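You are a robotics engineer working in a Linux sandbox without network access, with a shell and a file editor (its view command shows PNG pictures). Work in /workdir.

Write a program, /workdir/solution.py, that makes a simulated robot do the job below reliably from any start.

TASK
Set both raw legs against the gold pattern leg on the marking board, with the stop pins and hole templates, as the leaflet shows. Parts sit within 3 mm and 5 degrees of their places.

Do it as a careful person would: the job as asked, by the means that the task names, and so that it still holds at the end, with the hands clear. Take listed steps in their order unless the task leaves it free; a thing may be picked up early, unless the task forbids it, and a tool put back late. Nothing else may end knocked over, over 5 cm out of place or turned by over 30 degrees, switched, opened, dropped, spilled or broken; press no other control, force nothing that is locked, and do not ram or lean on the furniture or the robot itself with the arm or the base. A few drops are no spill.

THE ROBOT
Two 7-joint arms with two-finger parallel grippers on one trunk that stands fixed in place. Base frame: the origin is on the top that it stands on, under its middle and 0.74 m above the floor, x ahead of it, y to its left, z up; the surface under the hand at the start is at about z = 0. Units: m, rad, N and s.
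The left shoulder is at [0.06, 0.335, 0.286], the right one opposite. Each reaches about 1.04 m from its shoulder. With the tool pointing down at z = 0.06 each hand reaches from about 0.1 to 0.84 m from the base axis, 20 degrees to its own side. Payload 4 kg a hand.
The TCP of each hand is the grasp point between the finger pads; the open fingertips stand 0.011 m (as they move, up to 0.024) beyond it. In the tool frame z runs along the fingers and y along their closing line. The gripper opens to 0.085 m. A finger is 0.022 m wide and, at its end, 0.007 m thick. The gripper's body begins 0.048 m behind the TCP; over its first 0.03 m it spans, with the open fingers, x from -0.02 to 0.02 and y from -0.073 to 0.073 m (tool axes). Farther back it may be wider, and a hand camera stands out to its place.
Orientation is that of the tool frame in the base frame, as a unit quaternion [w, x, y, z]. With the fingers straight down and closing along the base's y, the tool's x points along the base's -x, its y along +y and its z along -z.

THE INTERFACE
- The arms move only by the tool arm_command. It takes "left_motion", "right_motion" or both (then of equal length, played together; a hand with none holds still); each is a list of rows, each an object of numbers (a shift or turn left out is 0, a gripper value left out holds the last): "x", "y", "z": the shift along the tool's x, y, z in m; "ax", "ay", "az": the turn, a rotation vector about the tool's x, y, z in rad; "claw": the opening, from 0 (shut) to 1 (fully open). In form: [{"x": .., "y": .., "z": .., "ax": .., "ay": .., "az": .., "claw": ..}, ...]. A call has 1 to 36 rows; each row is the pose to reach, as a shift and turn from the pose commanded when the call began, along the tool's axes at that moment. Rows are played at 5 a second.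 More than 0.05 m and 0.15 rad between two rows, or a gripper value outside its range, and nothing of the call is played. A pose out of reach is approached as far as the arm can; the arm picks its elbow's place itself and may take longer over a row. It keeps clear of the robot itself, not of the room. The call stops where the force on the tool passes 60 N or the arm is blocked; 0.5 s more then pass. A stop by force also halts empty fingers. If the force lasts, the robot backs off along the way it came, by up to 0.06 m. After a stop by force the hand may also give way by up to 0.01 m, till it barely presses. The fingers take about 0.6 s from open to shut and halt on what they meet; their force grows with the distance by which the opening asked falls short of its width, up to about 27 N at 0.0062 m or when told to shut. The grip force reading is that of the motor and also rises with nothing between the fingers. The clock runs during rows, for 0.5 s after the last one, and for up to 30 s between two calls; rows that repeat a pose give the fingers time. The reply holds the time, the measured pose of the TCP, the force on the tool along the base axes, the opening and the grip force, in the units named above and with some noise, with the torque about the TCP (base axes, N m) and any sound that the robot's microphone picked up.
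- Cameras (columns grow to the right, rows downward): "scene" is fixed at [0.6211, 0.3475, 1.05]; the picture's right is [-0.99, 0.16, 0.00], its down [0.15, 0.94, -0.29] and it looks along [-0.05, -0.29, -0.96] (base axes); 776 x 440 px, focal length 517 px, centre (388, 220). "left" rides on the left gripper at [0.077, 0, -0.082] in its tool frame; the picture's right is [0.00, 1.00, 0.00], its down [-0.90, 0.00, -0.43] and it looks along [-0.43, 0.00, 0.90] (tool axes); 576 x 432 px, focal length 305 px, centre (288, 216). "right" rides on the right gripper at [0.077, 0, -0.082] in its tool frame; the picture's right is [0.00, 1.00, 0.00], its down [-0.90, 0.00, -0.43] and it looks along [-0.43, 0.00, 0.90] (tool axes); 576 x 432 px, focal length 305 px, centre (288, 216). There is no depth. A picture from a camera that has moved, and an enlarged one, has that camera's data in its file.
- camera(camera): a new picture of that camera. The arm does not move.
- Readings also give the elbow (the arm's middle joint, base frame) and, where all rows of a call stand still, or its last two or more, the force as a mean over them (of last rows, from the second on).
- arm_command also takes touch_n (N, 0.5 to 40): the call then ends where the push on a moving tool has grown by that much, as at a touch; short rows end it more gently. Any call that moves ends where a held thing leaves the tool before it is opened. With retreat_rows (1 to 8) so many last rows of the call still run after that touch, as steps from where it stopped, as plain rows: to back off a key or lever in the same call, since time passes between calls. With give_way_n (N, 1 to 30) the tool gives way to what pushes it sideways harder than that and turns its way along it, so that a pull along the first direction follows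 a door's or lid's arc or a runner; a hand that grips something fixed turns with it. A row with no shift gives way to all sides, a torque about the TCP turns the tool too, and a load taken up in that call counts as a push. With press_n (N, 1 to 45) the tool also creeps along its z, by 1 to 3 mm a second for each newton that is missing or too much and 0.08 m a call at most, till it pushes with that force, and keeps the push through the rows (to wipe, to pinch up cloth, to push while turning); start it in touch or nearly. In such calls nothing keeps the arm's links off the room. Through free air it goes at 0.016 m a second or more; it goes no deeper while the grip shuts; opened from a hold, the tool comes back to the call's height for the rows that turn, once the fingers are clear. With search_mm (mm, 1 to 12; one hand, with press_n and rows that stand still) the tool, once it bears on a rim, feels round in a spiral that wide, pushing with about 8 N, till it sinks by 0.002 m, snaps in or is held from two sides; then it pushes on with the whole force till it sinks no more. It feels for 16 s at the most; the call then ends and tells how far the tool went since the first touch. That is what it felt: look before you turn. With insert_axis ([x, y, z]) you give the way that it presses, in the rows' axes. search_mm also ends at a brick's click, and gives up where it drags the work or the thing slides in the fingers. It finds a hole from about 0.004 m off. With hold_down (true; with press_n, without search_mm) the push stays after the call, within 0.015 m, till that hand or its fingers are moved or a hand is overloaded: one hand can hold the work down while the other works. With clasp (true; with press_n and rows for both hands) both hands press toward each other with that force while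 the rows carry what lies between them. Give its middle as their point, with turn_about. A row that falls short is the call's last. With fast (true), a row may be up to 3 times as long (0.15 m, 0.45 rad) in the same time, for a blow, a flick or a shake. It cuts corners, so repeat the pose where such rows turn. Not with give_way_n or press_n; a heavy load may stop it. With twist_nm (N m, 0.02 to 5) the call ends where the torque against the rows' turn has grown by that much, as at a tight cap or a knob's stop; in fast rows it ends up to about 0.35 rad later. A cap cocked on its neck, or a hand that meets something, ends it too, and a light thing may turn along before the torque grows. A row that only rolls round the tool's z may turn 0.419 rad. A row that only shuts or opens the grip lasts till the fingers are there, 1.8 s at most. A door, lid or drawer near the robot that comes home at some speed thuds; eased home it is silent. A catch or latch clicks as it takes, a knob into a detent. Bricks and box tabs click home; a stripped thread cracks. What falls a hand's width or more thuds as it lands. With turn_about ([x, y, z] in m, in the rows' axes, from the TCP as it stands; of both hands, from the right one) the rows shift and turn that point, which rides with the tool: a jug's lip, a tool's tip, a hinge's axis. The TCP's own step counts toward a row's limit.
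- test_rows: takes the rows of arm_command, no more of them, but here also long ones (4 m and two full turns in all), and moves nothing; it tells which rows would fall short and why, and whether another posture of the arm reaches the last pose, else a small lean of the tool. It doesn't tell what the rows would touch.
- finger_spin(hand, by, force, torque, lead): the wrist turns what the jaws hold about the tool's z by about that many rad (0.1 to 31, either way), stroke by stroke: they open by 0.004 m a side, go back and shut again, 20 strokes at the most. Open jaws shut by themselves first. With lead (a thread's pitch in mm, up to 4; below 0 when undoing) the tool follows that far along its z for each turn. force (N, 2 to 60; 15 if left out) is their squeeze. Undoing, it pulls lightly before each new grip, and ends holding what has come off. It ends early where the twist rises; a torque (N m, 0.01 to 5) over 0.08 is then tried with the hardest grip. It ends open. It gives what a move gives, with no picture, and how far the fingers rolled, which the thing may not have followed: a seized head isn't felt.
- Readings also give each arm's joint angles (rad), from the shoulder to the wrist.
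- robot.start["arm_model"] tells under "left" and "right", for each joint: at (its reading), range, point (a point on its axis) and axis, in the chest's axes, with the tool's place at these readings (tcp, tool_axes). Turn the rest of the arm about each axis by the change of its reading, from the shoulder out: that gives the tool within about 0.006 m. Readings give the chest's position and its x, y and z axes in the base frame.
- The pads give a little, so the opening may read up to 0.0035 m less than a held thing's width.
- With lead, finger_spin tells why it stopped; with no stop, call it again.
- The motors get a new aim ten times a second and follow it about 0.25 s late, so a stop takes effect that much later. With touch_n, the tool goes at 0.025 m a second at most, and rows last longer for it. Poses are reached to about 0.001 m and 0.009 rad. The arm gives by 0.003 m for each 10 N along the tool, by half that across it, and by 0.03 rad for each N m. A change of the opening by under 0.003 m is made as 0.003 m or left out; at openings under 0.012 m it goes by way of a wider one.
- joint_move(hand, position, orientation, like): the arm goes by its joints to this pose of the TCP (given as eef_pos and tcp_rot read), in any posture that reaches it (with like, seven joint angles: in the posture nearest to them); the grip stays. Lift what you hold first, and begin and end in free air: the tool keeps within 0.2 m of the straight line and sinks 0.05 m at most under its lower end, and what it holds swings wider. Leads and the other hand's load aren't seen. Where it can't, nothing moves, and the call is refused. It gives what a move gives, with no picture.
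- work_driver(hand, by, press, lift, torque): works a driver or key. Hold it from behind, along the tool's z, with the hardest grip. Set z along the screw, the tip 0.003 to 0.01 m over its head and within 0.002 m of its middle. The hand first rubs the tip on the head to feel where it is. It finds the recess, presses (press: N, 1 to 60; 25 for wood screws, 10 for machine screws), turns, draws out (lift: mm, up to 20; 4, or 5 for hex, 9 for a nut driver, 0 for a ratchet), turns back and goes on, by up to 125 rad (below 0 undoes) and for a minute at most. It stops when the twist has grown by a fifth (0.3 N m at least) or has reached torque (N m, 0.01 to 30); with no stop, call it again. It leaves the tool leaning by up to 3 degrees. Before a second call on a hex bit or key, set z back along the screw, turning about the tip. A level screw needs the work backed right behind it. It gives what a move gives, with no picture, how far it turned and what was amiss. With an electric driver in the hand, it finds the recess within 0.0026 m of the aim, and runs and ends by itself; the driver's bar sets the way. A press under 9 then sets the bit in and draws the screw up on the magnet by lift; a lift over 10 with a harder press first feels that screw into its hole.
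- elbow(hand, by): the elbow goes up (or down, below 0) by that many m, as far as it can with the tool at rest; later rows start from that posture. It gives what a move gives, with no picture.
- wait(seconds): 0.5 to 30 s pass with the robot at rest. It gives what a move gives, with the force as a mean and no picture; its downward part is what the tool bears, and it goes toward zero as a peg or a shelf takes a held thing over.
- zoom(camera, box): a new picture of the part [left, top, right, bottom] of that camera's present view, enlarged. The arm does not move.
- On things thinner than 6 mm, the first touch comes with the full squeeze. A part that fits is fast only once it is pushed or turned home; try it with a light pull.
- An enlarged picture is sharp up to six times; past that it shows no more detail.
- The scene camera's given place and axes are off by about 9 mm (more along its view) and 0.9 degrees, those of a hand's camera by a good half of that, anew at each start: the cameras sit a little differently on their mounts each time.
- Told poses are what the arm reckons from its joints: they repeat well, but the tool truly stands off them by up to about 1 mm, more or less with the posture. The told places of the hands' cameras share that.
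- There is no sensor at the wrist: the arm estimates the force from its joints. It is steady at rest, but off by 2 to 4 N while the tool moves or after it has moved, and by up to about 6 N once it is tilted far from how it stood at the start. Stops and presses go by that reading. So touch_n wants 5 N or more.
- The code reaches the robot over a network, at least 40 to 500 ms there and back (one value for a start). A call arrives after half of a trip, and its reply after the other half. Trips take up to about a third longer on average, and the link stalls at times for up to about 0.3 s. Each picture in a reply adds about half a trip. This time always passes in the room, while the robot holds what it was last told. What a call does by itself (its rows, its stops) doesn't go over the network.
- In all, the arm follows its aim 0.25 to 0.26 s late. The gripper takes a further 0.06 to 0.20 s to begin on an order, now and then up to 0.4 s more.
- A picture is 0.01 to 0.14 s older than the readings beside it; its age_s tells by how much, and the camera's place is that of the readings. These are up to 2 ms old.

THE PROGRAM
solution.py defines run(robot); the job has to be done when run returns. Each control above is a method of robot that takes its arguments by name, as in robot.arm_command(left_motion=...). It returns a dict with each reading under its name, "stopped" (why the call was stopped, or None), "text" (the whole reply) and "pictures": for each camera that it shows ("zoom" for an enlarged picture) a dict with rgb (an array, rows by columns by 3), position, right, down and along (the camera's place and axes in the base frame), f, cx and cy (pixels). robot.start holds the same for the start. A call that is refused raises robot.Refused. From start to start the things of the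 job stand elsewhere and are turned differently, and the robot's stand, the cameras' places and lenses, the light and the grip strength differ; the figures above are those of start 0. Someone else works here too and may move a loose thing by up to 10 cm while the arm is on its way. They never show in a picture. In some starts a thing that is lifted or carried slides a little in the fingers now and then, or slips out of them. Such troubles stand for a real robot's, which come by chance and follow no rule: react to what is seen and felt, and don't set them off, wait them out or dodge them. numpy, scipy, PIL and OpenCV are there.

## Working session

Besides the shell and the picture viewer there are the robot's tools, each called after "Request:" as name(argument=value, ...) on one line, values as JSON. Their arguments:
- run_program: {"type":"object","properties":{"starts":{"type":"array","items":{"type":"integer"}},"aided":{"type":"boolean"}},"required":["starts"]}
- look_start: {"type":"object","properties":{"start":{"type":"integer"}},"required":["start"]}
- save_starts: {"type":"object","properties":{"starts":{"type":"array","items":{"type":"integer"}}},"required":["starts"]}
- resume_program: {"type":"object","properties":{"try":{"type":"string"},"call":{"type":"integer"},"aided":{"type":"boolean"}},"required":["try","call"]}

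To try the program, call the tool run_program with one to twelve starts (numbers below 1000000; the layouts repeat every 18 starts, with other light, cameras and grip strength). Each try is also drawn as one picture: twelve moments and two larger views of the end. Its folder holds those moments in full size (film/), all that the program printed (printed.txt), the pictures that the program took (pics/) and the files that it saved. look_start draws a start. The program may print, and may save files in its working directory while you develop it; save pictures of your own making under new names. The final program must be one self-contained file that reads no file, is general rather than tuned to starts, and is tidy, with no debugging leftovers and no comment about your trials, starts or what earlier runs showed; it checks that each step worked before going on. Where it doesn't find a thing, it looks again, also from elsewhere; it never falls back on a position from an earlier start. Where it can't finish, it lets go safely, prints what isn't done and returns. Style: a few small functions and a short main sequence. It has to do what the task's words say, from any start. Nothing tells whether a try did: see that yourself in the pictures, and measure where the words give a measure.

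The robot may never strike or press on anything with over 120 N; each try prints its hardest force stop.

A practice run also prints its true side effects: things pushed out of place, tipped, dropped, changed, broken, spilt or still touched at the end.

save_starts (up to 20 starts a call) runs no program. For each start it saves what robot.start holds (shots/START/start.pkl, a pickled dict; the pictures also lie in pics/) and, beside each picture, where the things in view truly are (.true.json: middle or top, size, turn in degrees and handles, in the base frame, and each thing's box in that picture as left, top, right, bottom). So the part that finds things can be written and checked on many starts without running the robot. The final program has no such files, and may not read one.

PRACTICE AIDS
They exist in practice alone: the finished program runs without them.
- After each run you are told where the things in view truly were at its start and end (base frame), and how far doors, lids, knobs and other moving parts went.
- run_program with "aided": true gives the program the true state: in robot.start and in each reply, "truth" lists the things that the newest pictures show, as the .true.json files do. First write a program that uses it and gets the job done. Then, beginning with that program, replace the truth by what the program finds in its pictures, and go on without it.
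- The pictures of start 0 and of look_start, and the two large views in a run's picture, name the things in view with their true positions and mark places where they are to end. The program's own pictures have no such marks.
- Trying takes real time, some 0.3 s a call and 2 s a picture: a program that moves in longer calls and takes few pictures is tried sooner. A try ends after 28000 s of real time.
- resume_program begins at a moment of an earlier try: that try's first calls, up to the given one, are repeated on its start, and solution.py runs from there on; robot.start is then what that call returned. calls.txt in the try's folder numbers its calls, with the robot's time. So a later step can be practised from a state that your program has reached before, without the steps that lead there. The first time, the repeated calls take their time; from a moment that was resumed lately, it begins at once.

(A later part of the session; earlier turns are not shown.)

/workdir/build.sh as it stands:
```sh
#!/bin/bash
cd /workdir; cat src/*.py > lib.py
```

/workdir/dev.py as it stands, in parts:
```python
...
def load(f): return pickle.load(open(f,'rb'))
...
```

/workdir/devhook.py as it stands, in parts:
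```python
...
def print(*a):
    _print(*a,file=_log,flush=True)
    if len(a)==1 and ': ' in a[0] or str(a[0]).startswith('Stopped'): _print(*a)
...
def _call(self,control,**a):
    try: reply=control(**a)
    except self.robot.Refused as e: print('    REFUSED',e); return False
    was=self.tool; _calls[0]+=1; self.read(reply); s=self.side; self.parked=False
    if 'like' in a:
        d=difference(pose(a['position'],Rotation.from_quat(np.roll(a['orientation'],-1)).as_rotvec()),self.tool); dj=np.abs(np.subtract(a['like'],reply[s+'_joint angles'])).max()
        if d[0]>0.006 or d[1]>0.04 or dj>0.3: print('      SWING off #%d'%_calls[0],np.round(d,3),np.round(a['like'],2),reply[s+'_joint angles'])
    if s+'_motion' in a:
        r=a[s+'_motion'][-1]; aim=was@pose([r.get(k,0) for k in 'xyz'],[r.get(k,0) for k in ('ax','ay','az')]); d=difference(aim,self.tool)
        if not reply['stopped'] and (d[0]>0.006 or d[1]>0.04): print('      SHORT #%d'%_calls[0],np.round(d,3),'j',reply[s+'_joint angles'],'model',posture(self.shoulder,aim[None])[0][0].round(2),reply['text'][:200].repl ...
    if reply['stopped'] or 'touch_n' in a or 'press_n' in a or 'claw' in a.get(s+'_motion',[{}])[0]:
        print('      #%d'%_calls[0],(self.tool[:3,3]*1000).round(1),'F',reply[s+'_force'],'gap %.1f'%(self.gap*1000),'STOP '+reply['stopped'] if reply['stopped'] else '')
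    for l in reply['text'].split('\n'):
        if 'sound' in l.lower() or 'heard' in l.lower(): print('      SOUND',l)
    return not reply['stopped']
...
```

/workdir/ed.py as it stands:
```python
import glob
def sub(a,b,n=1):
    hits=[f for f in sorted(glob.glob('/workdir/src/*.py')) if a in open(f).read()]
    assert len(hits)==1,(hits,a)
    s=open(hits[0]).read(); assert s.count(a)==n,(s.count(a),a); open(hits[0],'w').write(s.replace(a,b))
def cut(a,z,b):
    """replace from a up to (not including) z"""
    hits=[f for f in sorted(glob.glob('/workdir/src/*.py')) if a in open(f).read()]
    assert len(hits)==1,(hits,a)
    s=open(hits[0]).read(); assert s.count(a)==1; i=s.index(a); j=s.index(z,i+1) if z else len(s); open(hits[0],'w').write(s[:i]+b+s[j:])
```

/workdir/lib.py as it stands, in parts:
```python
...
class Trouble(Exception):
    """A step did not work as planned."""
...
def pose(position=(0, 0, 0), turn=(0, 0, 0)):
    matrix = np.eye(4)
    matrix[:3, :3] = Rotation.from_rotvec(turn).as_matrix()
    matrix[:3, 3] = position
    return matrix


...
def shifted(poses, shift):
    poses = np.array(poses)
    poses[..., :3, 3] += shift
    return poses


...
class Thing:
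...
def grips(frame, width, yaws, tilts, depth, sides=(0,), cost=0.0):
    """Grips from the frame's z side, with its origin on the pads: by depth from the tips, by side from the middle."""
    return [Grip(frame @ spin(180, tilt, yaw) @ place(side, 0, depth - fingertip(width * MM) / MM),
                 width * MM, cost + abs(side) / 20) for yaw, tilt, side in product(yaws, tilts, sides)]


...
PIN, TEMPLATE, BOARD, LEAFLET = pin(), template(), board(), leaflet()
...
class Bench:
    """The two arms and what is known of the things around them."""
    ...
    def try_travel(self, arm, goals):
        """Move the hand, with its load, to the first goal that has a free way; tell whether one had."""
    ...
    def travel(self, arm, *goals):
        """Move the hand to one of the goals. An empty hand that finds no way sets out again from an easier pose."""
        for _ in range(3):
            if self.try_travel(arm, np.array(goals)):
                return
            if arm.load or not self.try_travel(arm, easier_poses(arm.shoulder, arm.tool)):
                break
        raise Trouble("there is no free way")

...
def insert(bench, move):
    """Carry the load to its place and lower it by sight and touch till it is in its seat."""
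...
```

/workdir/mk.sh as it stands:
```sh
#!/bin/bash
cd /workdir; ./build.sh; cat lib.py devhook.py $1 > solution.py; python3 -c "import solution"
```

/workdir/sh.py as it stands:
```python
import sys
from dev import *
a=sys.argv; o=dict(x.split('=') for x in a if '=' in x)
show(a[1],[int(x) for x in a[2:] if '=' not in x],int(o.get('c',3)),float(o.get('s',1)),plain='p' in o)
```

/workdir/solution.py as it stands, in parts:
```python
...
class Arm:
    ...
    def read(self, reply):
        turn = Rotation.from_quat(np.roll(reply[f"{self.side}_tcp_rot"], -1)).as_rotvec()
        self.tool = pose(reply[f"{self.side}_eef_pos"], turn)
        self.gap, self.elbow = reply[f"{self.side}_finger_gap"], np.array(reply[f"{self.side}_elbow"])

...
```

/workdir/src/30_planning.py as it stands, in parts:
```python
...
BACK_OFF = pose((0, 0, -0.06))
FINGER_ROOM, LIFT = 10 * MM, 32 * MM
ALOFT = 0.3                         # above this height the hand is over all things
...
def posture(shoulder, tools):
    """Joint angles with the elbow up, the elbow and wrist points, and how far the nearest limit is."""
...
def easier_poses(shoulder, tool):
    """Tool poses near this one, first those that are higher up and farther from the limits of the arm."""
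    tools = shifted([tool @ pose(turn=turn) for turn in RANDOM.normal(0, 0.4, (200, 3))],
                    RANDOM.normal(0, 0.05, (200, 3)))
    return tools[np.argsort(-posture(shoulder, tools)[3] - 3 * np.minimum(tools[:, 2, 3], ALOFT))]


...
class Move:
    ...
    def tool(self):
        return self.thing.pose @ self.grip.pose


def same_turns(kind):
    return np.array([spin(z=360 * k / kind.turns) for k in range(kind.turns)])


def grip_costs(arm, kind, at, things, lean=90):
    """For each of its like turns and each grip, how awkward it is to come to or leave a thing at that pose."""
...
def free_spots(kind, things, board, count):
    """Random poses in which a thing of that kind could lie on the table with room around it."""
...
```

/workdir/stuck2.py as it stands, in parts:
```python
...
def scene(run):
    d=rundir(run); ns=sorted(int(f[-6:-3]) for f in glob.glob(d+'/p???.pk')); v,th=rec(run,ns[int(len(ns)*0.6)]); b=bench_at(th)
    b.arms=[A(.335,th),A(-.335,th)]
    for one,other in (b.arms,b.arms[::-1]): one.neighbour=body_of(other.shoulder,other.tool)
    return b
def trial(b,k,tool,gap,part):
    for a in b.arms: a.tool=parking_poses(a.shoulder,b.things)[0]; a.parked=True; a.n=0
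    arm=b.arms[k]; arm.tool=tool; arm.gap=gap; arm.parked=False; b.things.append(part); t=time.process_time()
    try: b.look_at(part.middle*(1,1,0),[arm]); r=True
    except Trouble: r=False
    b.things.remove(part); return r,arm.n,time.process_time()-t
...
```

```bash
cd /workdir && cat > stuck4.py <<'EOF'
from stuck2 import *
rng=np.random.default_rng(10+int(sys.argv[1])); lib.RANDOM=rng; out=[]; t0=time.time()
lib.easier_poses=lambda s,t: shifted(t[None],(0,0,-5))
while time.time()-t0<400:
  for run in ['033_start%d'%n for n in range(102,114)][int(sys.argv[1])::2]:
    b=scene(run)
    for kind in (PIN,PIN,TEMPLATE):
        for spot in free_spots(kind,b.things,b.board,6):
            k=rng.integers(2); c=grip_costs(b.arms[k],kind,spot,b.things); ok=np.argwhere(np.isfinite(c))
            if not len(ok): continue
            T=np.array([spot@same_turns(kind)[i]@kind.grips[j].pose@BACK_OFF for i,j in ok]); sl=posture(b.arms[k].shoulder,T)[3]
            for m in rng.permutation(np.flatnonzero((sl<0.12)&(T[:,2,2]>-.5)))[:2]:
                gap=kind.grips[ok[m][1]].width+FINGER_ROOM
                if not trial(b,k,T[m],gap,Thing(kind,spot))[0]: out.append((run,k,T[m],gap,kind.name,spot))
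    if time.time()-t0>400: break
pickle.dump(out,open('stuck_%s.pk'%sys.argv[1],'wb')); print(len(out))
EOF
cat > stuck5.py <<'EOF'
from stuck2 import *
lib.RANDOM=R=np.random.default_rng(1)
C=pickle.load(open('stuck_%s.pk'%sys.argv[1],'rb'))[:45]; S={r:scene(r) for r in {c[0] for c in C}}
def make(n,turn,shift,up):
    def f(shoulder,tool):
        tools=shifted([tool@pose(turn=t) for t in R.normal(0,turn,(n,3))],R.normal(0,shift,(n,3)))
        return tools[np.argsort(-posture(shoulder,tools)[3]-up*np.minimum(tools[:,2,3],ALOFT))]
    return f
def travel(self,arm,*goals):
    for _ in range(5):
        if self.try_travel(arm,np.array(goals)): return
        self.try_travel(arm,lib.easier_poses(arm.shoulder,arm.tool))
    raise Trouble('x')
Bench.travel=travel
for p in eval(sys.argv[2]):
    lib.easier_poses=make(*p)
    r=np.array([trial(S[run],k,T,gap,Thing(KINDS[kn],spot)) for run,k,T,gap,kn,spot in C])
    print(p,len(r),'stuck',int((1-r[:,0]).sum()),'moves %.1f cpu %.1f'%(r[:,1].mean(),r[:,2].mean()),flush=True)
EOF
(OMP_NUM_THREADS=1 python3 stuck4.py 0 & OMP_NUM_THREADS=1 python3 stuck4.py 1; wait)
```

```text
249
247
```

```bash
cd /workdir && P="[(200,.4,.05,3),(40,.4,.05,3),(200,.2,.04,3),(200,.4,.05,1)]"; (OMP_NUM_THREADS=1 timeout 570 python3 stuck5.py 0 "$P" & OMP_NUM_THREADS=1 timeout 570 python3 stuck5.py 1 "$P"; wait) | sort
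```

```text
(200, 0.2, 0.04, 3) 45 stuck 0 moves 3.0 cpu 3.5
(200, 0.2, 0.04, 3) 45 stuck 3 moves 3.2 cpu 3.5
(200, 0.4, 0.05, 1) 45 stuck 0 moves 2.0 cpu 2.0
(200, 0.4, 0.05, 1) 45 stuck 2 moves 2.0 cpu 2.1
(200, 0.4, 0.05, 3) 45 stuck 0 moves 2.2 cpu 2.1
(200, 0.4, 0.05, 3) 45 stuck 0 moves 2.2 cpu 2.3
(40, 0.4, 0.05, 3) 45 stuck 0 moves 2.7 cpu 2.9
(40, 0.4, 0.05, 3) 45 stuck 2 moves 2.7 cpu 2.7
```

```bash
cd /workdir && cat > /tmp/e8.py <<'EOF'
import sys; sys.path.insert(0,'/workdir')
from ed import *
sub('''        for _ in range(3):
            if self.try_travel(arm, np.array(goals)):
                return
            if arm.load or not self.try_travel(arm, easier_poses(arm.shoulder, arm.tool)):
                break
''','''        for retry in range(1 if arm.load else 5):
            if retry:
                self.try_travel(arm, easier_poses(arm.shoulder, arm.tool))
            if self.try_travel(arm, np.array(goals)):
                return
''')
EOF
python3 /tmp/e8.py && ./build.sh && awk 'length>120' lib.py; sed -i 's/^Bench.travel=travel//' stuck5.py; P="[(200,.4,.05,3)]"; sed -i 's/\[:45\]/[45:150]/; s/    lib.easier_poses=make(\*p)//' stuck5.py; (OMP_NUM_THREADS=1 timeout 570 python3 stuck5.py 0 "$P" & OMP_NUM_THREADS=1 timeout 570 python3 stuck5.py 1 "$P"; wait) | sort; sed -i "s/if d\[0\]>0.006 or d\[1\]>0.04 or dj>0.3: print/if d[0]>0.006 or d[1]>0.04 or dj>1.0: print/" devhook.py; grep -c "dj>1.0" devhook.py
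```

```text
(200, 0.4, 0.05, 3) 105 stuck 0 moves 2.3 cpu 2.6
(200, 0.4, 0.05, 3) 105 stuck 1 moves 2.2 cpu 2.5
1
```

```bash
cd /workdir && ./mk.sh none.py && python3 -c "
import ast;ast.parse(open('solution.py').read())" && df -h /workdir | tail -1
```

```text
/dev/vda        252G  9.0G   73G  12% /
```

Request:
run_program(starts=[114,115,116,117,118,119,120,121,122,123,124,125], aided=true)

```text
start 114: the program ran to its end; ended at 1573 s after 835 calls; force stops 0; side effects: none; picture: runs/034_start114/film.png
truly, at the start (base frame, m): gold pattern leg middle [0.432, -0.35, 0.089], turned -18.0 degrees; raw leg middle [0.177, 0.06, 0.089], turned 14.0 degrees; stop pin middle [0.245, -0.439, 0.028], turned 159.0 degrees; hole template middle [0.191, -0.445, 0.011], turned 170.0 degrees; raw leg middle [0.391, 0.143, 0.089], turned 38.0 degrees; stop pin middle [0.324, -0.441, 0.036], turned -97.0 degrees; hole template middle [0.374, -0.56, 0.011], turned 110.0 degrees; leaflet middle [0.608, -0.146, 0.133], turned -90.0 degrees; pin block middle [0.327, -0.416, 0.011], turned -97.0 degrees
truly, at the end (base frame, m): gold pattern leg middle [0.25, -0.191, 0.105], turned 180.0 degrees; raw leg middle [0.25, -0.095, 0.105], turned 90.0 degrees; stop pin middle [0.375, -0.133, 0.03], turned 143.0 degrees; hole template middle [0.298, -0.227, 0.033], turned 90.0 degrees; raw leg middle [0.346, -0.19, 0.105], turned -90.0 degrees; stop pin middle [0.307, -0.065, 0.03], turned -116.0 degrees; hole template middle [0.213, -0.142, 0.033], turned 180.0 degrees
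Trying again: the raw leg is not where it was
Trying again: the stop pin slipped out of the fingers
Trying again: the stop pin slipped out of the fingers
Trying again: the stop pin slipped out of the fingers
Trying again: the stop pin slipped out of the fingers
Trying again: the hole template slipped out of the fingers
Trying again: the hole template slipped out of the fingers

start 115: the program ran to its end; ended at 1277 s after 773 calls; force stops 0; side effects: none; picture: runs/034_start115/film.png
truly, at the start (base frame, m): gold pattern leg middle [0.434, -0.224, 0.089], turned 14.0 degrees; raw leg middle [0.397, 0.175, 0.089], turned -163.0 degrees; stop pin middle [0.25, -0.189, 0.028], turned 111.0 degrees; hole template middle [0.139, -0.434, 0.011], turned 23.0 degrees; raw leg middle [0.4, 0.337, 0.089], turned 89.0 degrees; stop pin middle [0.154, -0.279, 0.028], turned -127.0 degrees; hole template middle [0.304, -0.445, 0.011], turned -24.0 degrees; leaflet middle [0.609, -0.033, 0.133], turned -90.0 degrees
truly, at the end (base frame, m): gold pattern leg middle [0.25, -0.09, 0.105], turned -180.0 degrees; raw leg middle [0.25, 0.007, 0.105], turned 90.0 degrees; stop pin middle [0.306, 0.035, 0.03], turned 132.0 degrees; hole template middle [0.299, -0.127, 0.033], turned 90.0 degrees; raw leg middle [0.347, -0.091, 0.105], turned -90.0 degrees; stop pin middle [0.375, -0.033, 0.03], turned -116.0 degrees; hole template middle [0.213, -0.042, 0.033], turned 180.0 degrees
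Trying again: the left raw leg does not sit in the fingers as it should
Trying again: the raw leg slipped out of the fingers
Trying again: the stop pin slipped out of the fingers
Trying again: the hole template slipped out of the fingers

start 116: the program ran to its end; ended at 690 s after 407 calls; force stops 0; side effects: none; picture: runs/034_start116/film.png
truly, at the start (base frame, m): gold pattern leg middle [0.5, -0.335, 0.089], turned -104.0 degrees; raw leg middle [0.35, 0.182, 0.089], turned -41.0 degrees; stop pin middle [0.345, -0.201, 0.028], turned 133.0 degrees; hole template middle [0.307, -0.408, 0.011], turned 52.0 degrees; raw leg middle [0.458, 0.403, 0.089], turned -23.0 degrees; stop pin middle [0.373, -0.245, 0.028], turned 178.0 degrees; hole template middle [0.354, -0.299, 0.011], turned 58.0 degrees; leaflet middle [0.635, -0.028, 0.133], turned -94.0 degrees; pin block middle [0.28, -0.28, 0.011], turned -90.0 degrees
truly, at the end (base frame, m): gold pattern leg middle [0.3, -0.091, 0.105], turned -180.0 degrees; raw leg middle [0.3, 0.007, 0.105], turned 90.0 degrees; stop pin middle [0.357, 0.035, 0.03], turned 143.0 degrees; hole template middle [0.349, -0.127, 0.033], turned 90.0 degrees; raw leg middle [0.397, -0.09, 0.105], turned -90.0 degrees; stop pin middle [0.425, -0.033, 0.03], turned 179.0 degrees; hole template middle [0.263, -0.042, 0.033], turned -180.0 degrees

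start 117: the program ran to its end; ended at 1227 s after 754 calls; force stops 0; side effects: none; picture: runs/034_start117/film.png
truly, at the start (base frame, m): gold pattern leg middle [0.445, -0.246, 0.089], turned 171.0 degrees; raw leg middle [0.303, 0.221, 0.089], turned -94.0 degrees; stop pin middle [0.166, -0.187, 0.028], turned -57.0 degrees; hole template middle [0.286, -0.358, 0.011], turned -62.0 degrees; raw leg middle [0.498, 0.332, 0.089], turned -64.0 degrees; stop pin middle [0.278, -0.314, 0.008], turned -11.0 degrees; hole template middle [0.486, -0.363, 0.011], turned 28.0 degrees; pin block middle [0.308, -0.227, 0.011], turned -98.0 degrees; leaflet middle [0.652, 0.006, 0.133], turned -86.0 degrees
truly, at the end (base frame, m): gold pattern leg middle [0.3, -0.041, 0.105], turned 180.0 degrees; raw leg middle [0.3, 0.057, 0.105], turned 90.0 degrees; stop pin middle [0.357, 0.085, 0.03], turned -70.0 degrees; hole template middle [0.348, -0.078, 0.033], turned 88.0 degrees; raw leg middle [0.397, -0.041, 0.105], turned -90.0 degrees; stop pin middle [0.425, 0.017, 0.03], turned -63.0 degrees; hole template middle [0.264, 0.008, 0.033], turned 180.0 degrees
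Trying again: the stop pin slipped out of the fingers
Trying again: the stop pin slipped out of the fingers
Trying again: the hole template slipped out of the fingers

start 118: the program ran to its end; ended at 782 s after 489 calls; force stops 0; side effects: none; picture: runs/034_start118/film.png
truly, at the start (base frame, m): gold pattern leg middle [0.461, -0.115, 0.089], turned -141.0 degrees; raw leg middle [0.447, 0.359, 0.089], turned 76.0 degrees; stop pin middle [0.231, -0.095, 0.028], turned -113.0 degrees; hole template middle [0.397, -0.242, 0.011], turned -83.0 degrees; raw leg middle [0.188, 0.417, 0.089], turned 130.0 degrees; stop pin middle [0.091, -0.171, 0.028], turned -142.0 degrees; hole template middle [0.326, -0.301, 0.011], turned 179.0 degrees; leaflet middle [0.648, 0.151, 0.133], turned -89.0 degrees; pin block middle [0.28, -0.13, 0.011], turned -90.0 degrees
truly, at the end (base frame, m): gold pattern leg middle [0.299, 0.06, 0.105], turned -180.0 degrees; raw leg middle [0.3, 0.156, 0.105], turned 90.0 degrees; stop pin middle [0.357, 0.185, 0.03], turned -95.0 degrees; hole template middle [0.263, 0.107, 0.033], turned 180.0 degrees; raw leg middle [0.395, 0.059, 0.105], turned -90.0 degrees; stop pin middle [0.425, 0.117, 0.03], turned -134.0 degrees; hole template middle [0.348, 0.024, 0.033], turned 90.0 degrees

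start 119: the program ran to its end; ended at 1762 s after 985 calls; force stops 0; side effects: none; picture: runs/034_start119/film.png
truly, at the start (base frame, m): gold pattern leg middle [0.414, -0.449, 0.089], turned 141.0 degrees; raw leg middle [0.295, -0.035, 0.089], turned -95.0 degrees; stop pin middle [0.291, -0.437, 0.028], turned 93.0 degrees; hole template middle [0.053, -0.487, 0.011], turned 114.0 degrees; raw leg middle [0.303, 0.248, 0.089], turned 94.0 degrees; hole template middle [0.434, -0.567, 0.011], turned 81.0 degrees; leaflet middle [0.548, -0.131, 0.133], turned -91.0 degrees; pin block middle [0.23, -0.48, 0.011], turned -90.0 degrees
truly, at the end (base frame, m): gold pattern leg middle [0.25, -0.291, 0.105], turned 180.0 degrees; raw leg middle [0.249, -0.194, 0.105], turned 90.0 degrees; stop pin middle [0.307, -0.165, 0.03], turned 90.0 degrees; hole template middle [0.298, -0.328, 0.033], turned 90.0 degrees; raw leg middle [0.347, -0.29, 0.105], turned -90.0 degrees; stop pin middle [0.375, -0.233, 0.03], turned 106.0 degrees; hole template middle [0.213, -0.242, 0.033], turned 179.0 degrees
Trying again: the gold pattern leg slipped out of the fingers
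Trying again: the gold pattern leg is not where it was
Trying again: the gold pattern leg is not where it was
Trying again: the gold pattern leg is not where it was
Trying again: the raw leg slipped out of the fingers
Trying again: the hole template slipped out of the fingers

start 120: the program ran to its end; ended at 964 s after 580 calls; force stops 0; side effects: none; picture: runs/034_start120/film.png
truly, at the start (base frame, m): gold pattern leg middle [0.418, -0.201, 0.089], turned -141.0 degrees; raw leg middle [0.481, 0.199, 0.089], turned -111.0 degrees; stop pin middle [0.188, -0.077, 0.028], turned 83.0 degrees; hole template middle [0.131, -0.29, 0.011], turned 10.0 degrees; raw leg middle [0.306, 0.43, 0.089], turned 14.0 degrees; stop pin middle [0.122, -0.169, 0.028], turned -2.0 degrees; hole template middle [0.361, -0.357, 0.011], turned 124.0 degrees; leaflet middle [0.659, 0.03, 0.133], turned -90.0 degrees; pin block middle [0.28, -0.23, 0.011], turned -90.0 degrees
truly, at the end (base frame, m): gold pattern leg middle [0.3, -0.04, 0.105], turned -180.0 degrees; raw leg middle [0.299, 0.057, 0.105], turned 90.0 degrees; stop pin middle [0.357, 0.085, 0.03], turned 82.0 degrees; hole template middle [0.349, -0.076, 0.033], turned 89.0 degrees; raw leg middle [0.397, -0.04, 0.105], turned -90.0 degrees; stop pin middle [0.425, 0.017, 0.03], turned 0.0 degrees; hole template middle [0.264, 0.009, 0.033], turned 180.0 degrees

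start 121: the program ran to its end; ended at 827 s after 496 calls; force stops 0; side effects: none; picture: runs/034_start121/film.png
truly, at the start (base frame, m): gold pattern leg middle [0.445, -0.395, 0.089], turned -18.0 degrees; raw leg middle [0.455, 0.021, 0.089], turned -70.0 degrees; stop pin middle [0.305, -0.35, 0.028], turned 76.0 degrees; hole template middle [0.337, -0.535, 0.011], turned -46.0 degrees; raw leg middle [0.273, 0.063, 0.089], turned -176.0 degrees; stop pin middle [0.331, -0.406, 0.028], turned -11.0 degrees; hole template middle [0.515, -0.491, 0.011], turned 75.0 degrees; leaflet middle [0.643, -0.078, 0.133], turned -89.0 degrees; pin block middle [0.28, -0.43, 0.011], turned -90.0 degrees
truly, at the end (base frame, m): gold pattern leg middle [0.3, -0.241, 0.105], turned -180.0 degrees; raw leg middle [0.397, -0.24, 0.105], turned -90.0 degrees; stop pin middle [0.357, -0.115, 0.03], turned 47.0 degrees; hole template middle [0.348, -0.277, 0.033], turned 90.0 degrees; raw leg middle [0.299, -0.144, 0.105], turned 91.0 degrees; stop pin middle [0.425, -0.183, 0.03], turned -3.0 degrees; hole template middle [0.263, -0.193, 0.033], turned 179.0 degrees

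start 122: the program ran to its end; ended at 1593 s after 744 calls; force stops 0; side effects: none; picture: runs/034_start122/film.png
truly, at the start (base frame, m): gold pattern leg middle [0.453, -0.378, 0.089], turned 125.0 degrees; raw leg middle [0.443, 0.087, 0.089], turned -170.0 degrees; stop pin middle [0.277, -0.337, 0.028], turned 119.0 degrees; hole template middle [0.355, -0.564, 0.011], turned -70.0 degrees; raw leg middle [0.42, 0.258, 0.089], turned -115.0 degrees; stop pin middle [0.172, -0.39, 0.036], turned -104.0 degrees; hole template middle [0.243, -0.398, 0.011], turned 5.0 degrees; leaflet middle [0.659, -0.127, 0.133], turned -89.0 degrees; pin block middle [0.178, -0.366, 0.011], turned -104.0 degrees
truly, at the end (base frame, m): gold pattern leg middle [0.3, -0.19, 0.105], turned -180.0 degrees; raw leg middle [0.299, -0.094, 0.105], turned 91.0 degrees; stop pin middle [0.357, -0.065, 0.03], turned 105.0 degrees; hole template middle [0.349, -0.227, 0.033], turned 90.0 degrees; raw leg middle [0.397, -0.19, 0.105], turned -90.0 degrees; stop pin middle [0.425, -0.133, 0.03], turned -106.0 degrees; hole template middle [0.265, -0.142, 0.033], turned 180.0 degrees
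Trying again: the hole template slipped out of the fingers
Trying again: the hole template slipped out of the fingers

start 123: the program ran to its end; ended at 1081 s after 628 calls; force stops 0; side effects: none; picture: runs/034_start123/film.png
truly, at the start (base frame, m): gold pattern leg middle [0.397, -0.445, 0.089], turned 100.0 degrees; raw leg middle [0.341, 0.022, 0.089], turned 78.0 degrees; stop pin middle [0.192, -0.306, 0.008], turned 175.0 degrees; hole template middle [0.466, -0.537, 0.011], turned 124.0 degrees; raw leg middle [0.419, 0.194, 0.089], turned 72.0 degrees; stop pin middle [0.243, -0.436, 0.028], turned -98.0 degrees; hole template middle [0.467, -0.641, 0.011], turned -112.0 degrees; leaflet middle [0.596, -0.242, 0.133], turned -90.0 degrees; pin block middle [0.163, -0.394, 0.011], turned -92.0 degrees
truly, at the end (base frame, m): gold pattern leg middle [0.3, -0.29, 0.105], turned -180.0 degrees; raw leg middle [0.299, -0.194, 0.105], turned 90.0 degrees; stop pin middle [0.425, -0.234, 0.03], turned -34.0 degrees; hole template middle [0.263, -0.242, 0.033], turned 180.0 degrees; raw leg middle [0.397, -0.29, 0.105], turned -90.0 degrees; stop pin middle [0.357, -0.165, 0.03], turned -109.0 degrees; hole template middle [0.349, -0.327, 0.033], turned 90.0 degrees
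Trying again: the hole template is not where it was

start 124: the program ran to its end; ended at 1115 s after 648 calls; force stops 0; side effects: none; picture: runs/034_start124/film.png
truly, at the start (base frame, m): gold pattern leg middle [0.446, -0.352, 0.089], turned 157.0 degrees; raw leg middle [0.344, 0.11, 0.089], turned -106.0 degrees; stop pin middle [0.342, -0.318, 0.028], turned -93.0 degrees; hole template middle [0.416, -0.493, 0.011], turned 44.0 degrees; raw leg middle [0.307, 0.303, 0.089], turned 127.0 degrees; stop pin middle [0.222, -0.233, 0.008], turned -77.0 degrees; hole template middle [0.315, -0.569, 0.011], turned 153.0 degrees; leaflet middle [0.653, -0.087, 0.133], turned -91.0 degrees; pin block middle [0.161, -0.242, 0.011], turned -79.0 degrees
truly, at the end (base frame, m): gold pattern leg middle [0.3, -0.14, 0.105], turned 180.0 degrees; raw leg middle [0.3, -0.043, 0.105], turned 90.0 degrees; stop pin middle [0.357, -0.015, 0.03], turned -106.0 degrees; hole template middle [0.263, -0.092, 0.033], turned 179.0 degrees; raw leg middle [0.396, -0.141, 0.105], turned -91.0 degrees; stop pin middle [0.425, -0.083, 0.03], turned 134.0 degrees; hole template middle [0.348, -0.177, 0.033], turned 90.0 degrees
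Trying again: the raw leg slipped out of the fingers
Trying again: the stop pin slipped out of the fingers
Trying again: the stop pin slipped out of the fingers

start 125: the program ran to its end; ended at 1064 s after 576 calls; force stops 0; side effects: none; picture: runs/034_start125/film.png
truly, at the start (base frame, m): gold pattern leg middle [0.463, -0.408, 0.089], turned -52.0 degrees; raw leg middle [0.255, 0.006, 0.089], turned -159.0 degrees; stop pin middle [0.366, -0.384, 0.028], turned 104.0 degrees; hole template middle [0.172, -0.563, 0.011], turned 176.0 degrees; raw leg middle [0.445, 0.21, 0.089], turned -16.0 degrees; stop pin middle [0.307, -0.459, 0.008], turned -123.0 degrees; hole template middle [0.48, -0.517, 0.011], turned -27.0 degrees; pin block middle [0.268, -0.408, 0.011], turned -121.0 degrees; leaflet middle [0.656, -0.086, 0.133], turned -93.0 degrees
truly, at the end (base frame, m): gold pattern leg middle [0.3, -0.241, 0.105], turned 180.0 degrees; raw leg middle [0.3, -0.144, 0.105], turned 90.0 degrees; stop pin middle [0.357, -0.115, 0.03], turned 136.0 degrees; hole template middle [0.348, -0.277, 0.033], turned 89.0 degrees; raw leg middle [0.397, -0.241, 0.105], turned -90.0 degrees; stop pin middle [0.425, -0.183, 0.03], turned 169.0 degrees; hole template middle [0.263, -0.193, 0.033], turned -179.0 degrees
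Trying again: the raw leg is not where it was
Trying again: the hole template slipped out of the fingers
Trying again: the hole template slipped out of the fingers
```

```bash
cd /workdir && cp -r src src_ok034 && ./build.sh && cp lib.py final_034.py; for d in runs/034_*; do grep -E "identify.*FALSE|locate ok.*FALSE|locate LOST.*TRUE|REFUSED|SOUND|sight FAILED|no free way" $d/log.txt | grep -v "pin block" | sed "s/^/${d:14} /" | cut -c1-190; done; grep -vE "SWING|^ +#|travel|identify.* no |locate ok (pin b|hole|stop|raw|leaf)" runs/034_start119/log.txt | sed -n '/gold pattern leg slipped/,/SEAT gold pattern leg YES/p' | cut -c1-200 | head -50
```

```text
115     sight FAILED [0. 0. 0.] mm [ 0. -0. -0.] deg to go [  1.4  -8.  -40.6] mm [-0.3  0.4 -0.1] deg p79:0.43 [FALSE err [ 1.  5. 36.] y90 t4]
115     sight FAILED [0. 0. 0.] mm [-0.  0. -0.] deg to go [ -2.6   2.1 -35.3] mm [ 0.4  0.6 -0.1] deg p81:0.13 [FALSE err [10.  9. 22.] y-164 t16]
115     sight FAILED [0. 0. 0.] mm [ 0. -0. -0.] deg to go [ -0.4   0.4 -32.1] mm [-0.3  0.  -0.1] deg p119:0.09 [FALSE err [-5. -1. 20.] y96 t27]
117     locate LOST stop pin [ 278.5 -316.7    8. ] yaw 12.8 tilt 90.0 [0. 0. 0.] mm [-0. -0. -0.] deg p57:0.42 [TRUE err [ 0. -3. -0.] y-11 t90]
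117     locate LOST stop pin [ 278.5 -316.7    8. ] yaw 12.8 tilt 90.0 [0. 0. 0.] mm [-0. -0. -0.] deg p58:0.44 [TRUE err [ 0. -3. -0.] y-11 t90]
117     identify stop pin [ 280. -331.   15.] p64/67 OK stop pin [ 276.7 -327.3    8. ] yaw -92.9 tilt 90.0[FALSE err [ -1. -13.  -0.] y-11 t90] [0.58 0.52 0.52 0.46]
117     locate ok stop pin [ 277.4 -326.1    8. ] yaw -96.3 tilt 90.0 [0.6 1.2 0. ] mm [-0.   0.   0.1] deg p76:0.67 [FALSE err [ -1. -12.  -0.] y-11 t90]
117     locate ok stop pin [ 275.3 -326.3    8. ] yaw -98.1 tilt 90.0 [-2.  -0.1 -0. ] mm [-0.   0.  -0.7] deg p121:0.67 [FALSE err [ -3. -12.  -0.] y-11 t90]
117     locate ok stop pin [ 276.8 -327.9    8. ] yaw -96.7 tilt 90.0 [ 1.5 -1.6  0. ] mm [-0.   0.   0.4] deg p130:0.75 [FALSE err [ -1. -14.  -0.] y-11 t90]
117     locate ok stop pin [ 276.1 -325.8    8. ] yaw -96.6 tilt 90.0 [-0.7  2.1 -0. ] mm [-0.   0.   0.1] deg p135:0.65 [FALSE err [ -2. -12.  -0.] y-11 t90]
117     locate ok stop pin [ 276.2 -326.4    8. ] yaw -97.6 tilt 90.0 [ 0.1 -0.6  0. ] mm [-0.   0.   0.4] deg p148:0.69 [FALSE err [ -2. -12.  -0.] y-11 t90]
117     locate ok stop pin [ 276.4 -327.2    8. ] yaw -102.0 tilt 90.0 [ 0.2 -0.8 -0. ] mm [-0.   0.  -0.3] deg p149:0.58 p150:0.43 [FALSE err [ -2. -13.  -0.] y-11 t90]
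117     locate ok stop pin [ 275.9 -327.9    8. ] yaw -105.6 tilt 90.0 [-0.4 -0.7 -0. ] mm [ 0.   0.  -0.1] deg p151:0.58 p152:0.58 [FALSE err [ -2. -14.  -0.] y-11 t90]
118     locate LOST hole template [ 323.9 -300.8   11. ] yaw 178.0 tilt 0.0 [0. 0. 0.] mm [-0. -0. -0.] deg p101:0.61 [TRUE err [-2.  0. -0.] y179 t0]
118     locate LOST hole template [ 323.9 -300.8   11. ] yaw 178.0 tilt 0.0 [0. 0. 0.] mm [-0. -0. -0.] deg p102:0.28 [TRUE err [-2.  0. -0.] y179 t0]
119     locate LOST gold pattern leg [ 369.6 -632.8   47.8] yaw 121.4 tilt 90.0 [0. 0. 0.] mm [ 0. -0. -0.] deg p76:0.39 p77:0.44 [TRUE err [-0.  3. -0.] y28 t90]
119     locate LOST gold pattern leg [ 369.5 -632.7   47.8] yaw 131.0 tilt 90.0 [0. 0. 0.] mm [-0.  0.  0.] deg p84:0.34 p85:0.33 [TRUE err [-1.  3. -0.] y28 t90]
120     identify stop pin [ 113. -170.   15.] p42/45 OK stop pin [ 120.5 -177.9   28. ] yaw -157.8 tilt 0.0[FALSE err [-2. -9. -0.] y-2 t0] [0.7 0.7 0.7 0.7]
120     locate LOST hole template [ 364.2 -358.9   11. ] yaw 125.2 tilt 0.0 [0. 0. 0.] mm [ 0.  0. -0.] deg p113:0.47 [TRUE err [ 3. -2. -0.] y124 t0]
120     locate LOST hole template [ 364.2 -358.9   11. ] yaw 125.2 tilt 0.0 [0. 0. 0.] mm [ 0.  0. -0.] deg p114:0.19 [TRUE err [ 3. -2. -0.] y124 t0]
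120     locate LOST hole template [ 133.6 -293.9   11. ] yaw 10.2 tilt 0.0 [0. 0. 0.] mm [ 0. -0. -0.] deg p113:0.46 [TRUE err [ 3. -4. -0.] y10 t0]
120     locate LOST hole template [ 133.6 -293.9   11. ] yaw 10.2 tilt 0.0 [0. 0. 0.] mm [ 0. -0. -0.] deg p116:0.35 [TRUE err [ 3. -4. -0.] y10 t0]
124     locate LOST hole template [ 417.3 -492.9   11. ] yaw 44.2 tilt 0.0 [0. 0. 0.] mm [-0. -0. -0.] deg p38:0.68 [TRUE err [ 1.  0. -0.] y44 t0]
  !! insert the gold pattern leg slipped out of the fingers 
Trying again: the gold pattern leg slipped out of the fingers
    identify gold pattern leg [ 464. -435.   15.] p56/58 OK gold pattern leg [ 547.  -453.7   47.8] yaw -111.5 tilt 90.0[TRUE err [-0.  2. -0.] y87 t90] [0.84 0.84 0.84 0.83]
CHOOSE gold pattern leg detour to gold pattern leg [ 300.6 -706.9   47.8] yaw 116.1 tilt 90.0 right gold pattern leg [ 547.  -453.7   47.8] yaw -111.5 tilt 90.0 cost 54.1 tilt 0/0 w16 cpu 0.9
    locate ok gold pattern leg [ 546.8 -453.7   47.8] yaw 37.3 tilt 90.0 [-0.2 -0.  -0. ] mm [-0.  0.  0.] deg p60:0.82 p61:0.81 [TRUE err [-0.  2. -0.] y87 t90]
    locate ok gold pattern leg [ 546.7 -453.9   47.8] yaw 55.3 tilt 90.0 [-0.1 -0.2 -0. ] mm [-0.   0.  -0.1] deg p62:0.81 p63:0.79 [TRUE err [-0.  2. -0.] y87 t90]
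    lifted [ 467.7 -409.4  119.4] drag 0 F [0.0, -0.3, -9.8]
    sight load [-2.1 -0.1 -6.6] mm [ 1.8 -2.8  0.4] deg to go [  2.3   0.1 -25.4] mm [-1.8  2.7 -0.5] deg p65:0.80 [TRUE err [-1.  1. -2.] y-141 t91]
    identify gold pattern leg [ 344. -701.   15.] p66/67 OK gold pattern leg [ 302.  -707.2   47.8] yaw -50.2 tilt 90.0[TRUE err [ 0.  2. -0.] y26 t90] [0.83 0.83 0.83 0.81]
CHOOSE gold pattern leg detour to gold pattern leg [129.9 150.6  88.9] yaw -9.5 tilt 0.0 right gold pattern leg [ 302.  -707.2   47.8] yaw -50.2 tilt 90.0 cost 36.0 tilt 30/60 w16 cpu 1.6
    locate LOST gold pattern leg [ 302.  -707.2   47.8] yaw -50.2 tilt 90.0 [0. 0. 0.] mm [-0. -0.  0.] deg p69:0.00 p70:0.00 [FALSE err [-68. -71.  -0.] y28 t90]
  !! take the gold pattern leg is not where it was p69:0.00 p70:0.00
Trying again: the gold pattern leg is not where it was
    identify gold pattern leg [ 340. -560.   15.] p71/72 OK gold pattern leg [ 369.7 -633.7   47.8] yaw -82.4 tilt 90.0[TRUE err [-0.  2. -0.] y28 t90] [0.75 0.75 0.75 0.75]
CHOOSE gold pattern leg detour to gold pattern leg [127.4 149.9  88.9] yaw 27.0 tilt 0.0 right gold pattern leg [ 369.7 -633.7   47.8] yaw -82.4 tilt 90.0 cost 39.1 tilt 45/45 w16 cpu 1.7
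    locate ok gold pattern leg [ 369.6 -632.8   47.8] yaw 121.4 tilt 90.0 [-0.1  0.9 -0. ] mm [-0.  -0.  -0.1] deg p74:0.69 p75:0.71 [TRUE err [-0.  3. -0.] y28 t90]
    locate LOST gold pattern leg [ 369.6 -632.8   47.8] yaw 121.4 tilt 90.0 [0. 0. 0.] mm [ 0. -0. -0.] deg p76:0.39 p77:0.44 [TRUE err [-0.  3. -0.] y28 t90]
  !! take the gold pattern leg is not where it was p76:0.39 p77:0.44
Trying again: the gold pattern leg is not where it was
    identify gold pattern leg [ 331. -555.   15.] p78/80 OK gold pattern leg [ 370.2 -633.5   47.8] yaw -168.9 tilt 90.0[TRUE err [ 0.  3. -0.] y28 t90] [0.88 0.88 0.86 0.86]
    locate ok gold pattern leg [ 370.2 -634.5   47.8] yaw -147.1 tilt 90.0 [ 0. -1. -0.] mm [ 0.   0.  -0.1] deg p81:0.87 [TRUE err [ 0.  2. -0.] y28 t90]
CHOOSE gold pattern leg detour to gold pattern leg [ 211.9 -647.9   88.9] yaw 23.1 tilt 0.0 right gold pattern leg [ 370.2 -634.5   47.8] yaw -147.1 tilt 90.0 cost 38.7 tilt 45/45 w16 cpu 1.7
    locate ok gold pattern leg [ 369.5 -632.7   47.8] yaw 131.0 tilt 90.0 [-0.7  1.7 -0. ] mm [-0.  -0.  -0.1] deg p82:0.57 p83:0.53 [TRUE err [-1.  3. -0.] y28 t90]
    locate LOST gold pattern leg [ 369.5 -632.7   47.8] yaw 131.0 tilt 90.0 [0. 0. 0.] mm [-0.  0.  0.] deg p84:0.34 p85:0.33 [TRUE err [-1.  3. -0.] y28 t90]
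  !! take the gold pattern leg is not where it was p84:0.34 p85:0.33
Trying again: the gold pattern leg is not where it was
    identify gold pattern leg [ 322. -564.   15.] p87/88 OK gold pattern leg [ 370.  -634.1   47.8] yaw -56.1 tilt 90.0[TRUE err [ 0.  2. -0.] y28 t90] [0.84 0.84 0.83 0.83]
    locate ok gold pattern leg [ 370.9 -633.2   47.8] yaw -78.9 tilt 90.0 [ 0.9  1.  -0. ] mm [ 0.  -0.   0.2] deg p89:0.87 [TRUE err [ 1.  3. -0.] y28 t90]
CHOOSE gold pattern leg detour to gold pattern leg [  53.4 -657.5   88.9] yaw -7.4 tilt 0.0 right gold pattern leg [ 370.9 -633.2   47.8] yaw -78.9 tilt 90.0 cost 43.0 tilt 45/45 w16 cpu 1.8
    locate ok gold pattern leg [ 369.7 -633.    47.8] yaw 123.8 tilt 90.0 [-1.3  0.2 -0. ] mm [-0.  -0.  -0.2] deg p90:0.72 p91:0.71 [TRUE err [-0.  3. -0.] y28 t90]
    locate ok gold pattern leg [ 369.4 -632.5   47.8] yaw 125.4 tilt 90.0 [-0.2  0.5 -0. ] mm [-0. -0. -0.] deg p92:0.47 p93:0.43 [TRUE err [-1.  4. -0.] y28 t90]
    lifted [ 400.1 -604.5   57.4] drag 0 F [0.2, -0.7, -9.0]
    sight load [-1.1  1.7  1.5] mm [-0.4  0.2  0.6] deg to go [  0.9  -1.7 -33.7] mm [ 0.2 -0.2 -0.7] deg p95:0.86 [TRUE err [-0.  2. -0.] y-7 t0]
    identify gold pattern leg [  59. -661.   15.] p96/97 OK gold pattern leg [  53.7 -657.9   88.9] yaw -7.4 tilt 0.0[TRUE err [-0.  2. -0.] y-8 t0] [0.84 0.84 0.84 0.84]
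CHOOSE gold pattern leg direct right gold pattern leg [  53.7 -657.9   88.9] yaw -7.4 tilt 0.0 cost 5.4 tilt 15/15 w16 cpu 0.3
    locate ok gold pattern leg [  53.9 -658.2   88.9] yaw -7.4 tilt 0.0 [ 0.2 -0.4 -0. ] mm [-0.  0.  0.] deg p99:0.79 p100:0.77 [TRUE err [-0.  2. -0.] y-8 t0]
    locate ok gold pattern leg [  54.  -658.    88.9] yaw -7.3 tilt 0.0 [ 0.2  0.2 -0. ] mm [-0.  0.  0.] deg p101:0.80 p102:0.77 [TRUE err [ 0.  2. -0.] y-8 t0]
    lifted [  16.  -693.3  204.4] drag 0 F [0.1, 0.6, -9.3]
    sight load [ 7.8  3.4 -5.7] mm [ 0.7 -2.9  0.1] deg to go [ -7.9  -5.1 -25. ] mm [-0.9  2.9  0.1] deg p104:0.88 [TRUE err [-1.  1. -0.] y180 t3]
    sight load [ 0.2  0.6 -0.2] mm [ 0.1 -0.1  0. ] deg to go [  0.6   0.6 -17.4] mm [0.1 0.1 0. ] deg p106:0.88 [TRUE err [-1.  1.  0.] y180 t0]
    sight load [-0.8 -0.3  0.2] mm [-0.2  0.1 -0.2] deg to go [1.  0.2 0.4] mm [-0.  -0.2  0. ] deg p108:0.87 [TRUE err [-1.  2. -0.] y180 t0]
SEAT gold pattern leg YES [-0.2  0.2 -0. ] mm [-0.1  0.3 -0. ] deg p109:0 p110:0.86
```

```bash
cd /workdir && python3 sh.py 034_start119 76 77 85 && cp v/a.png v/b1.png && python3 sh.py 034_start117 58 67 152 && cp v/a.png v/b2.png && python3 sh.py 034_start120 113 114 116 && python3 -c "
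import cv2,numpy as np
cv2.imwrite('v/a.png',np.vstack([cv2.imread('v/%s.png'%n) for n in ('b1','b2','a')]))"; grep -vE "SWING|^ +#|travel|identify.* no |locate ok (pin b|hole|raw|leaf)" runs/034_start117/log.txt | sed -n '/p149:0.58/,/SEAT far stop pin YES/p' | cut -c1-180 | head -24
```

```text
    locate ok stop pin [ 276.4 -327.2    8. ] yaw -102.0 tilt 90.0 [ 0.2 -0.8 -0. ] mm [-0.   0.  -0.3] deg p149:0.58 p150:0.43 [FALSE err [ -2. -13.  -0.] y-11 t90]
    locate ok stop pin [ 275.9 -327.9    8. ] yaw -105.6 tilt 90.0 [-0.4 -0.7 -0. ] mm [ 0.   0.  -0.1] deg p151:0.58 p152:0.58 [FALSE err [ -2. -14.  -0.] y-11 t90]
    lifted [ 281.5 -300.2   60.3] drag 0 F [2.7, -1.2, 0.3]
  !! insert the stop pin slipped out of the fingers 
Trying again: the stop pin slipped out of the fingers
SEAT gold pattern leg YES [ 0.3 -0.7  3.2] mm [ 0.1 -0.   0.3] deg p153:0 p154:0.85
SEAT left raw leg YES [ 0.1  1.4 -2.6] mm [-0.2 -0.  -0.2] deg p153:0 p155:0.68
SEAT far raw leg YES [ 0.6 -1.1 -0.2] mm [0.  0.1 0.2] deg p153:0 p156:0.79
SEAT left stop pin NO [1.4 2.7 0.2] mm [ 7.2 -3.5  0.9] deg p153:0 p157:0.67
SEAT left stop pin YES [-0.  -0.  -0.2] mm [-0.1  0.1  0.1] deg p158:0 p159:0.63
SEAT far stop pin NO None p160:0 p161:0.11
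    identify stop pin [511. -21.  15.] p166/167 OK stop pin [509.9 -25.3   8. ] yaw -12.8 tilt 90.0[TRUE err [-1. -0. -0.] y-93 t90] [0.68 0.67 0.66 0.66]
    locate ok stop pin [508.6 -25.7   8. ] yaw -11.5 tilt 90.0 [-1.3 -0.3 -0. ] mm [-0.  -0.  -0.4] deg p168:0.69 [TRUE err [-2. -1. -0.] y-93 t90]
CHOOSE far stop pin detour to stop pin [367.3 207.3   8. ] yaw -51.4 tilt 90.0 right stop pin [508.6 -25.7   8. ] yaw -11.5 tilt 90.0 cost 26.7 tilt 15/15 w16 cpu 2.8
    locate ok stop pin [510.2 -25.1   8. ] yaw -12.3 tilt 90.0 [ 1.6  0.5 -0. ] mm [-0.  -0.   0.1] deg p169:0.65 p170:0.68 [TRUE err [-1. -0. -0.] y-93 t90]
    locate ok stop pin [510.2 -25.1   8. ] yaw -103.1 tilt 90.0 [-0.  0. -0.] mm [0.  0.  0.1] deg p171:0.66 p172:0.66 [TRUE err [-1. -0. -0.] y-93 t90]
    lifted [489.4 -24.2  60.1] drag 0 F [-0.6, -2.8, -0.3]
    sight load [-0.1 -0.5 -0.3] mm [ 0.5 -0.1  0.5] deg to go [  0.8   1.5 -30.8] mm [-0.4  0.2 -0.8] deg p174:0.73 [TRUE err [-0.  0. -0.] y39 t90]
SEAT gold pattern leg YES [ 0.3 -1.2  3.1] mm [ 0.2 -0.1  0.1] deg p175:0 p176:0.82
SEAT left raw leg YES [-0.1  1.  -1.1] mm [-0.1  0.4 -0.3] deg p175:0 p177:0.74
SEAT far raw leg YES [ 0.7 -1.  -1.9] mm [ 0.1  0.1 -0.2] deg p175:0 p178:0.85
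SEAT left stop pin YES [ 0.2 -0.4 -0.1] mm [0.2 0.1 1.1] deg p175:0 p179:0.65
    identify stop pin [368. 208.  15.] p180/181 OK stop pin [366.6 207.3   8. ] yaw 39.8 tilt 90.0[TRUE err [-0.  0. -0.] y38 t90] [0.65 0.65 0.57 0.57]
    locate ok stop pin [366.5 207.9   8. ] yaw 66.0 tilt 90.0 [-0.2  0.6  0. ] mm [0.  0.  0.5] deg p182:0.75 [TRUE err [-1.  1. -0.] y38 t90]
```

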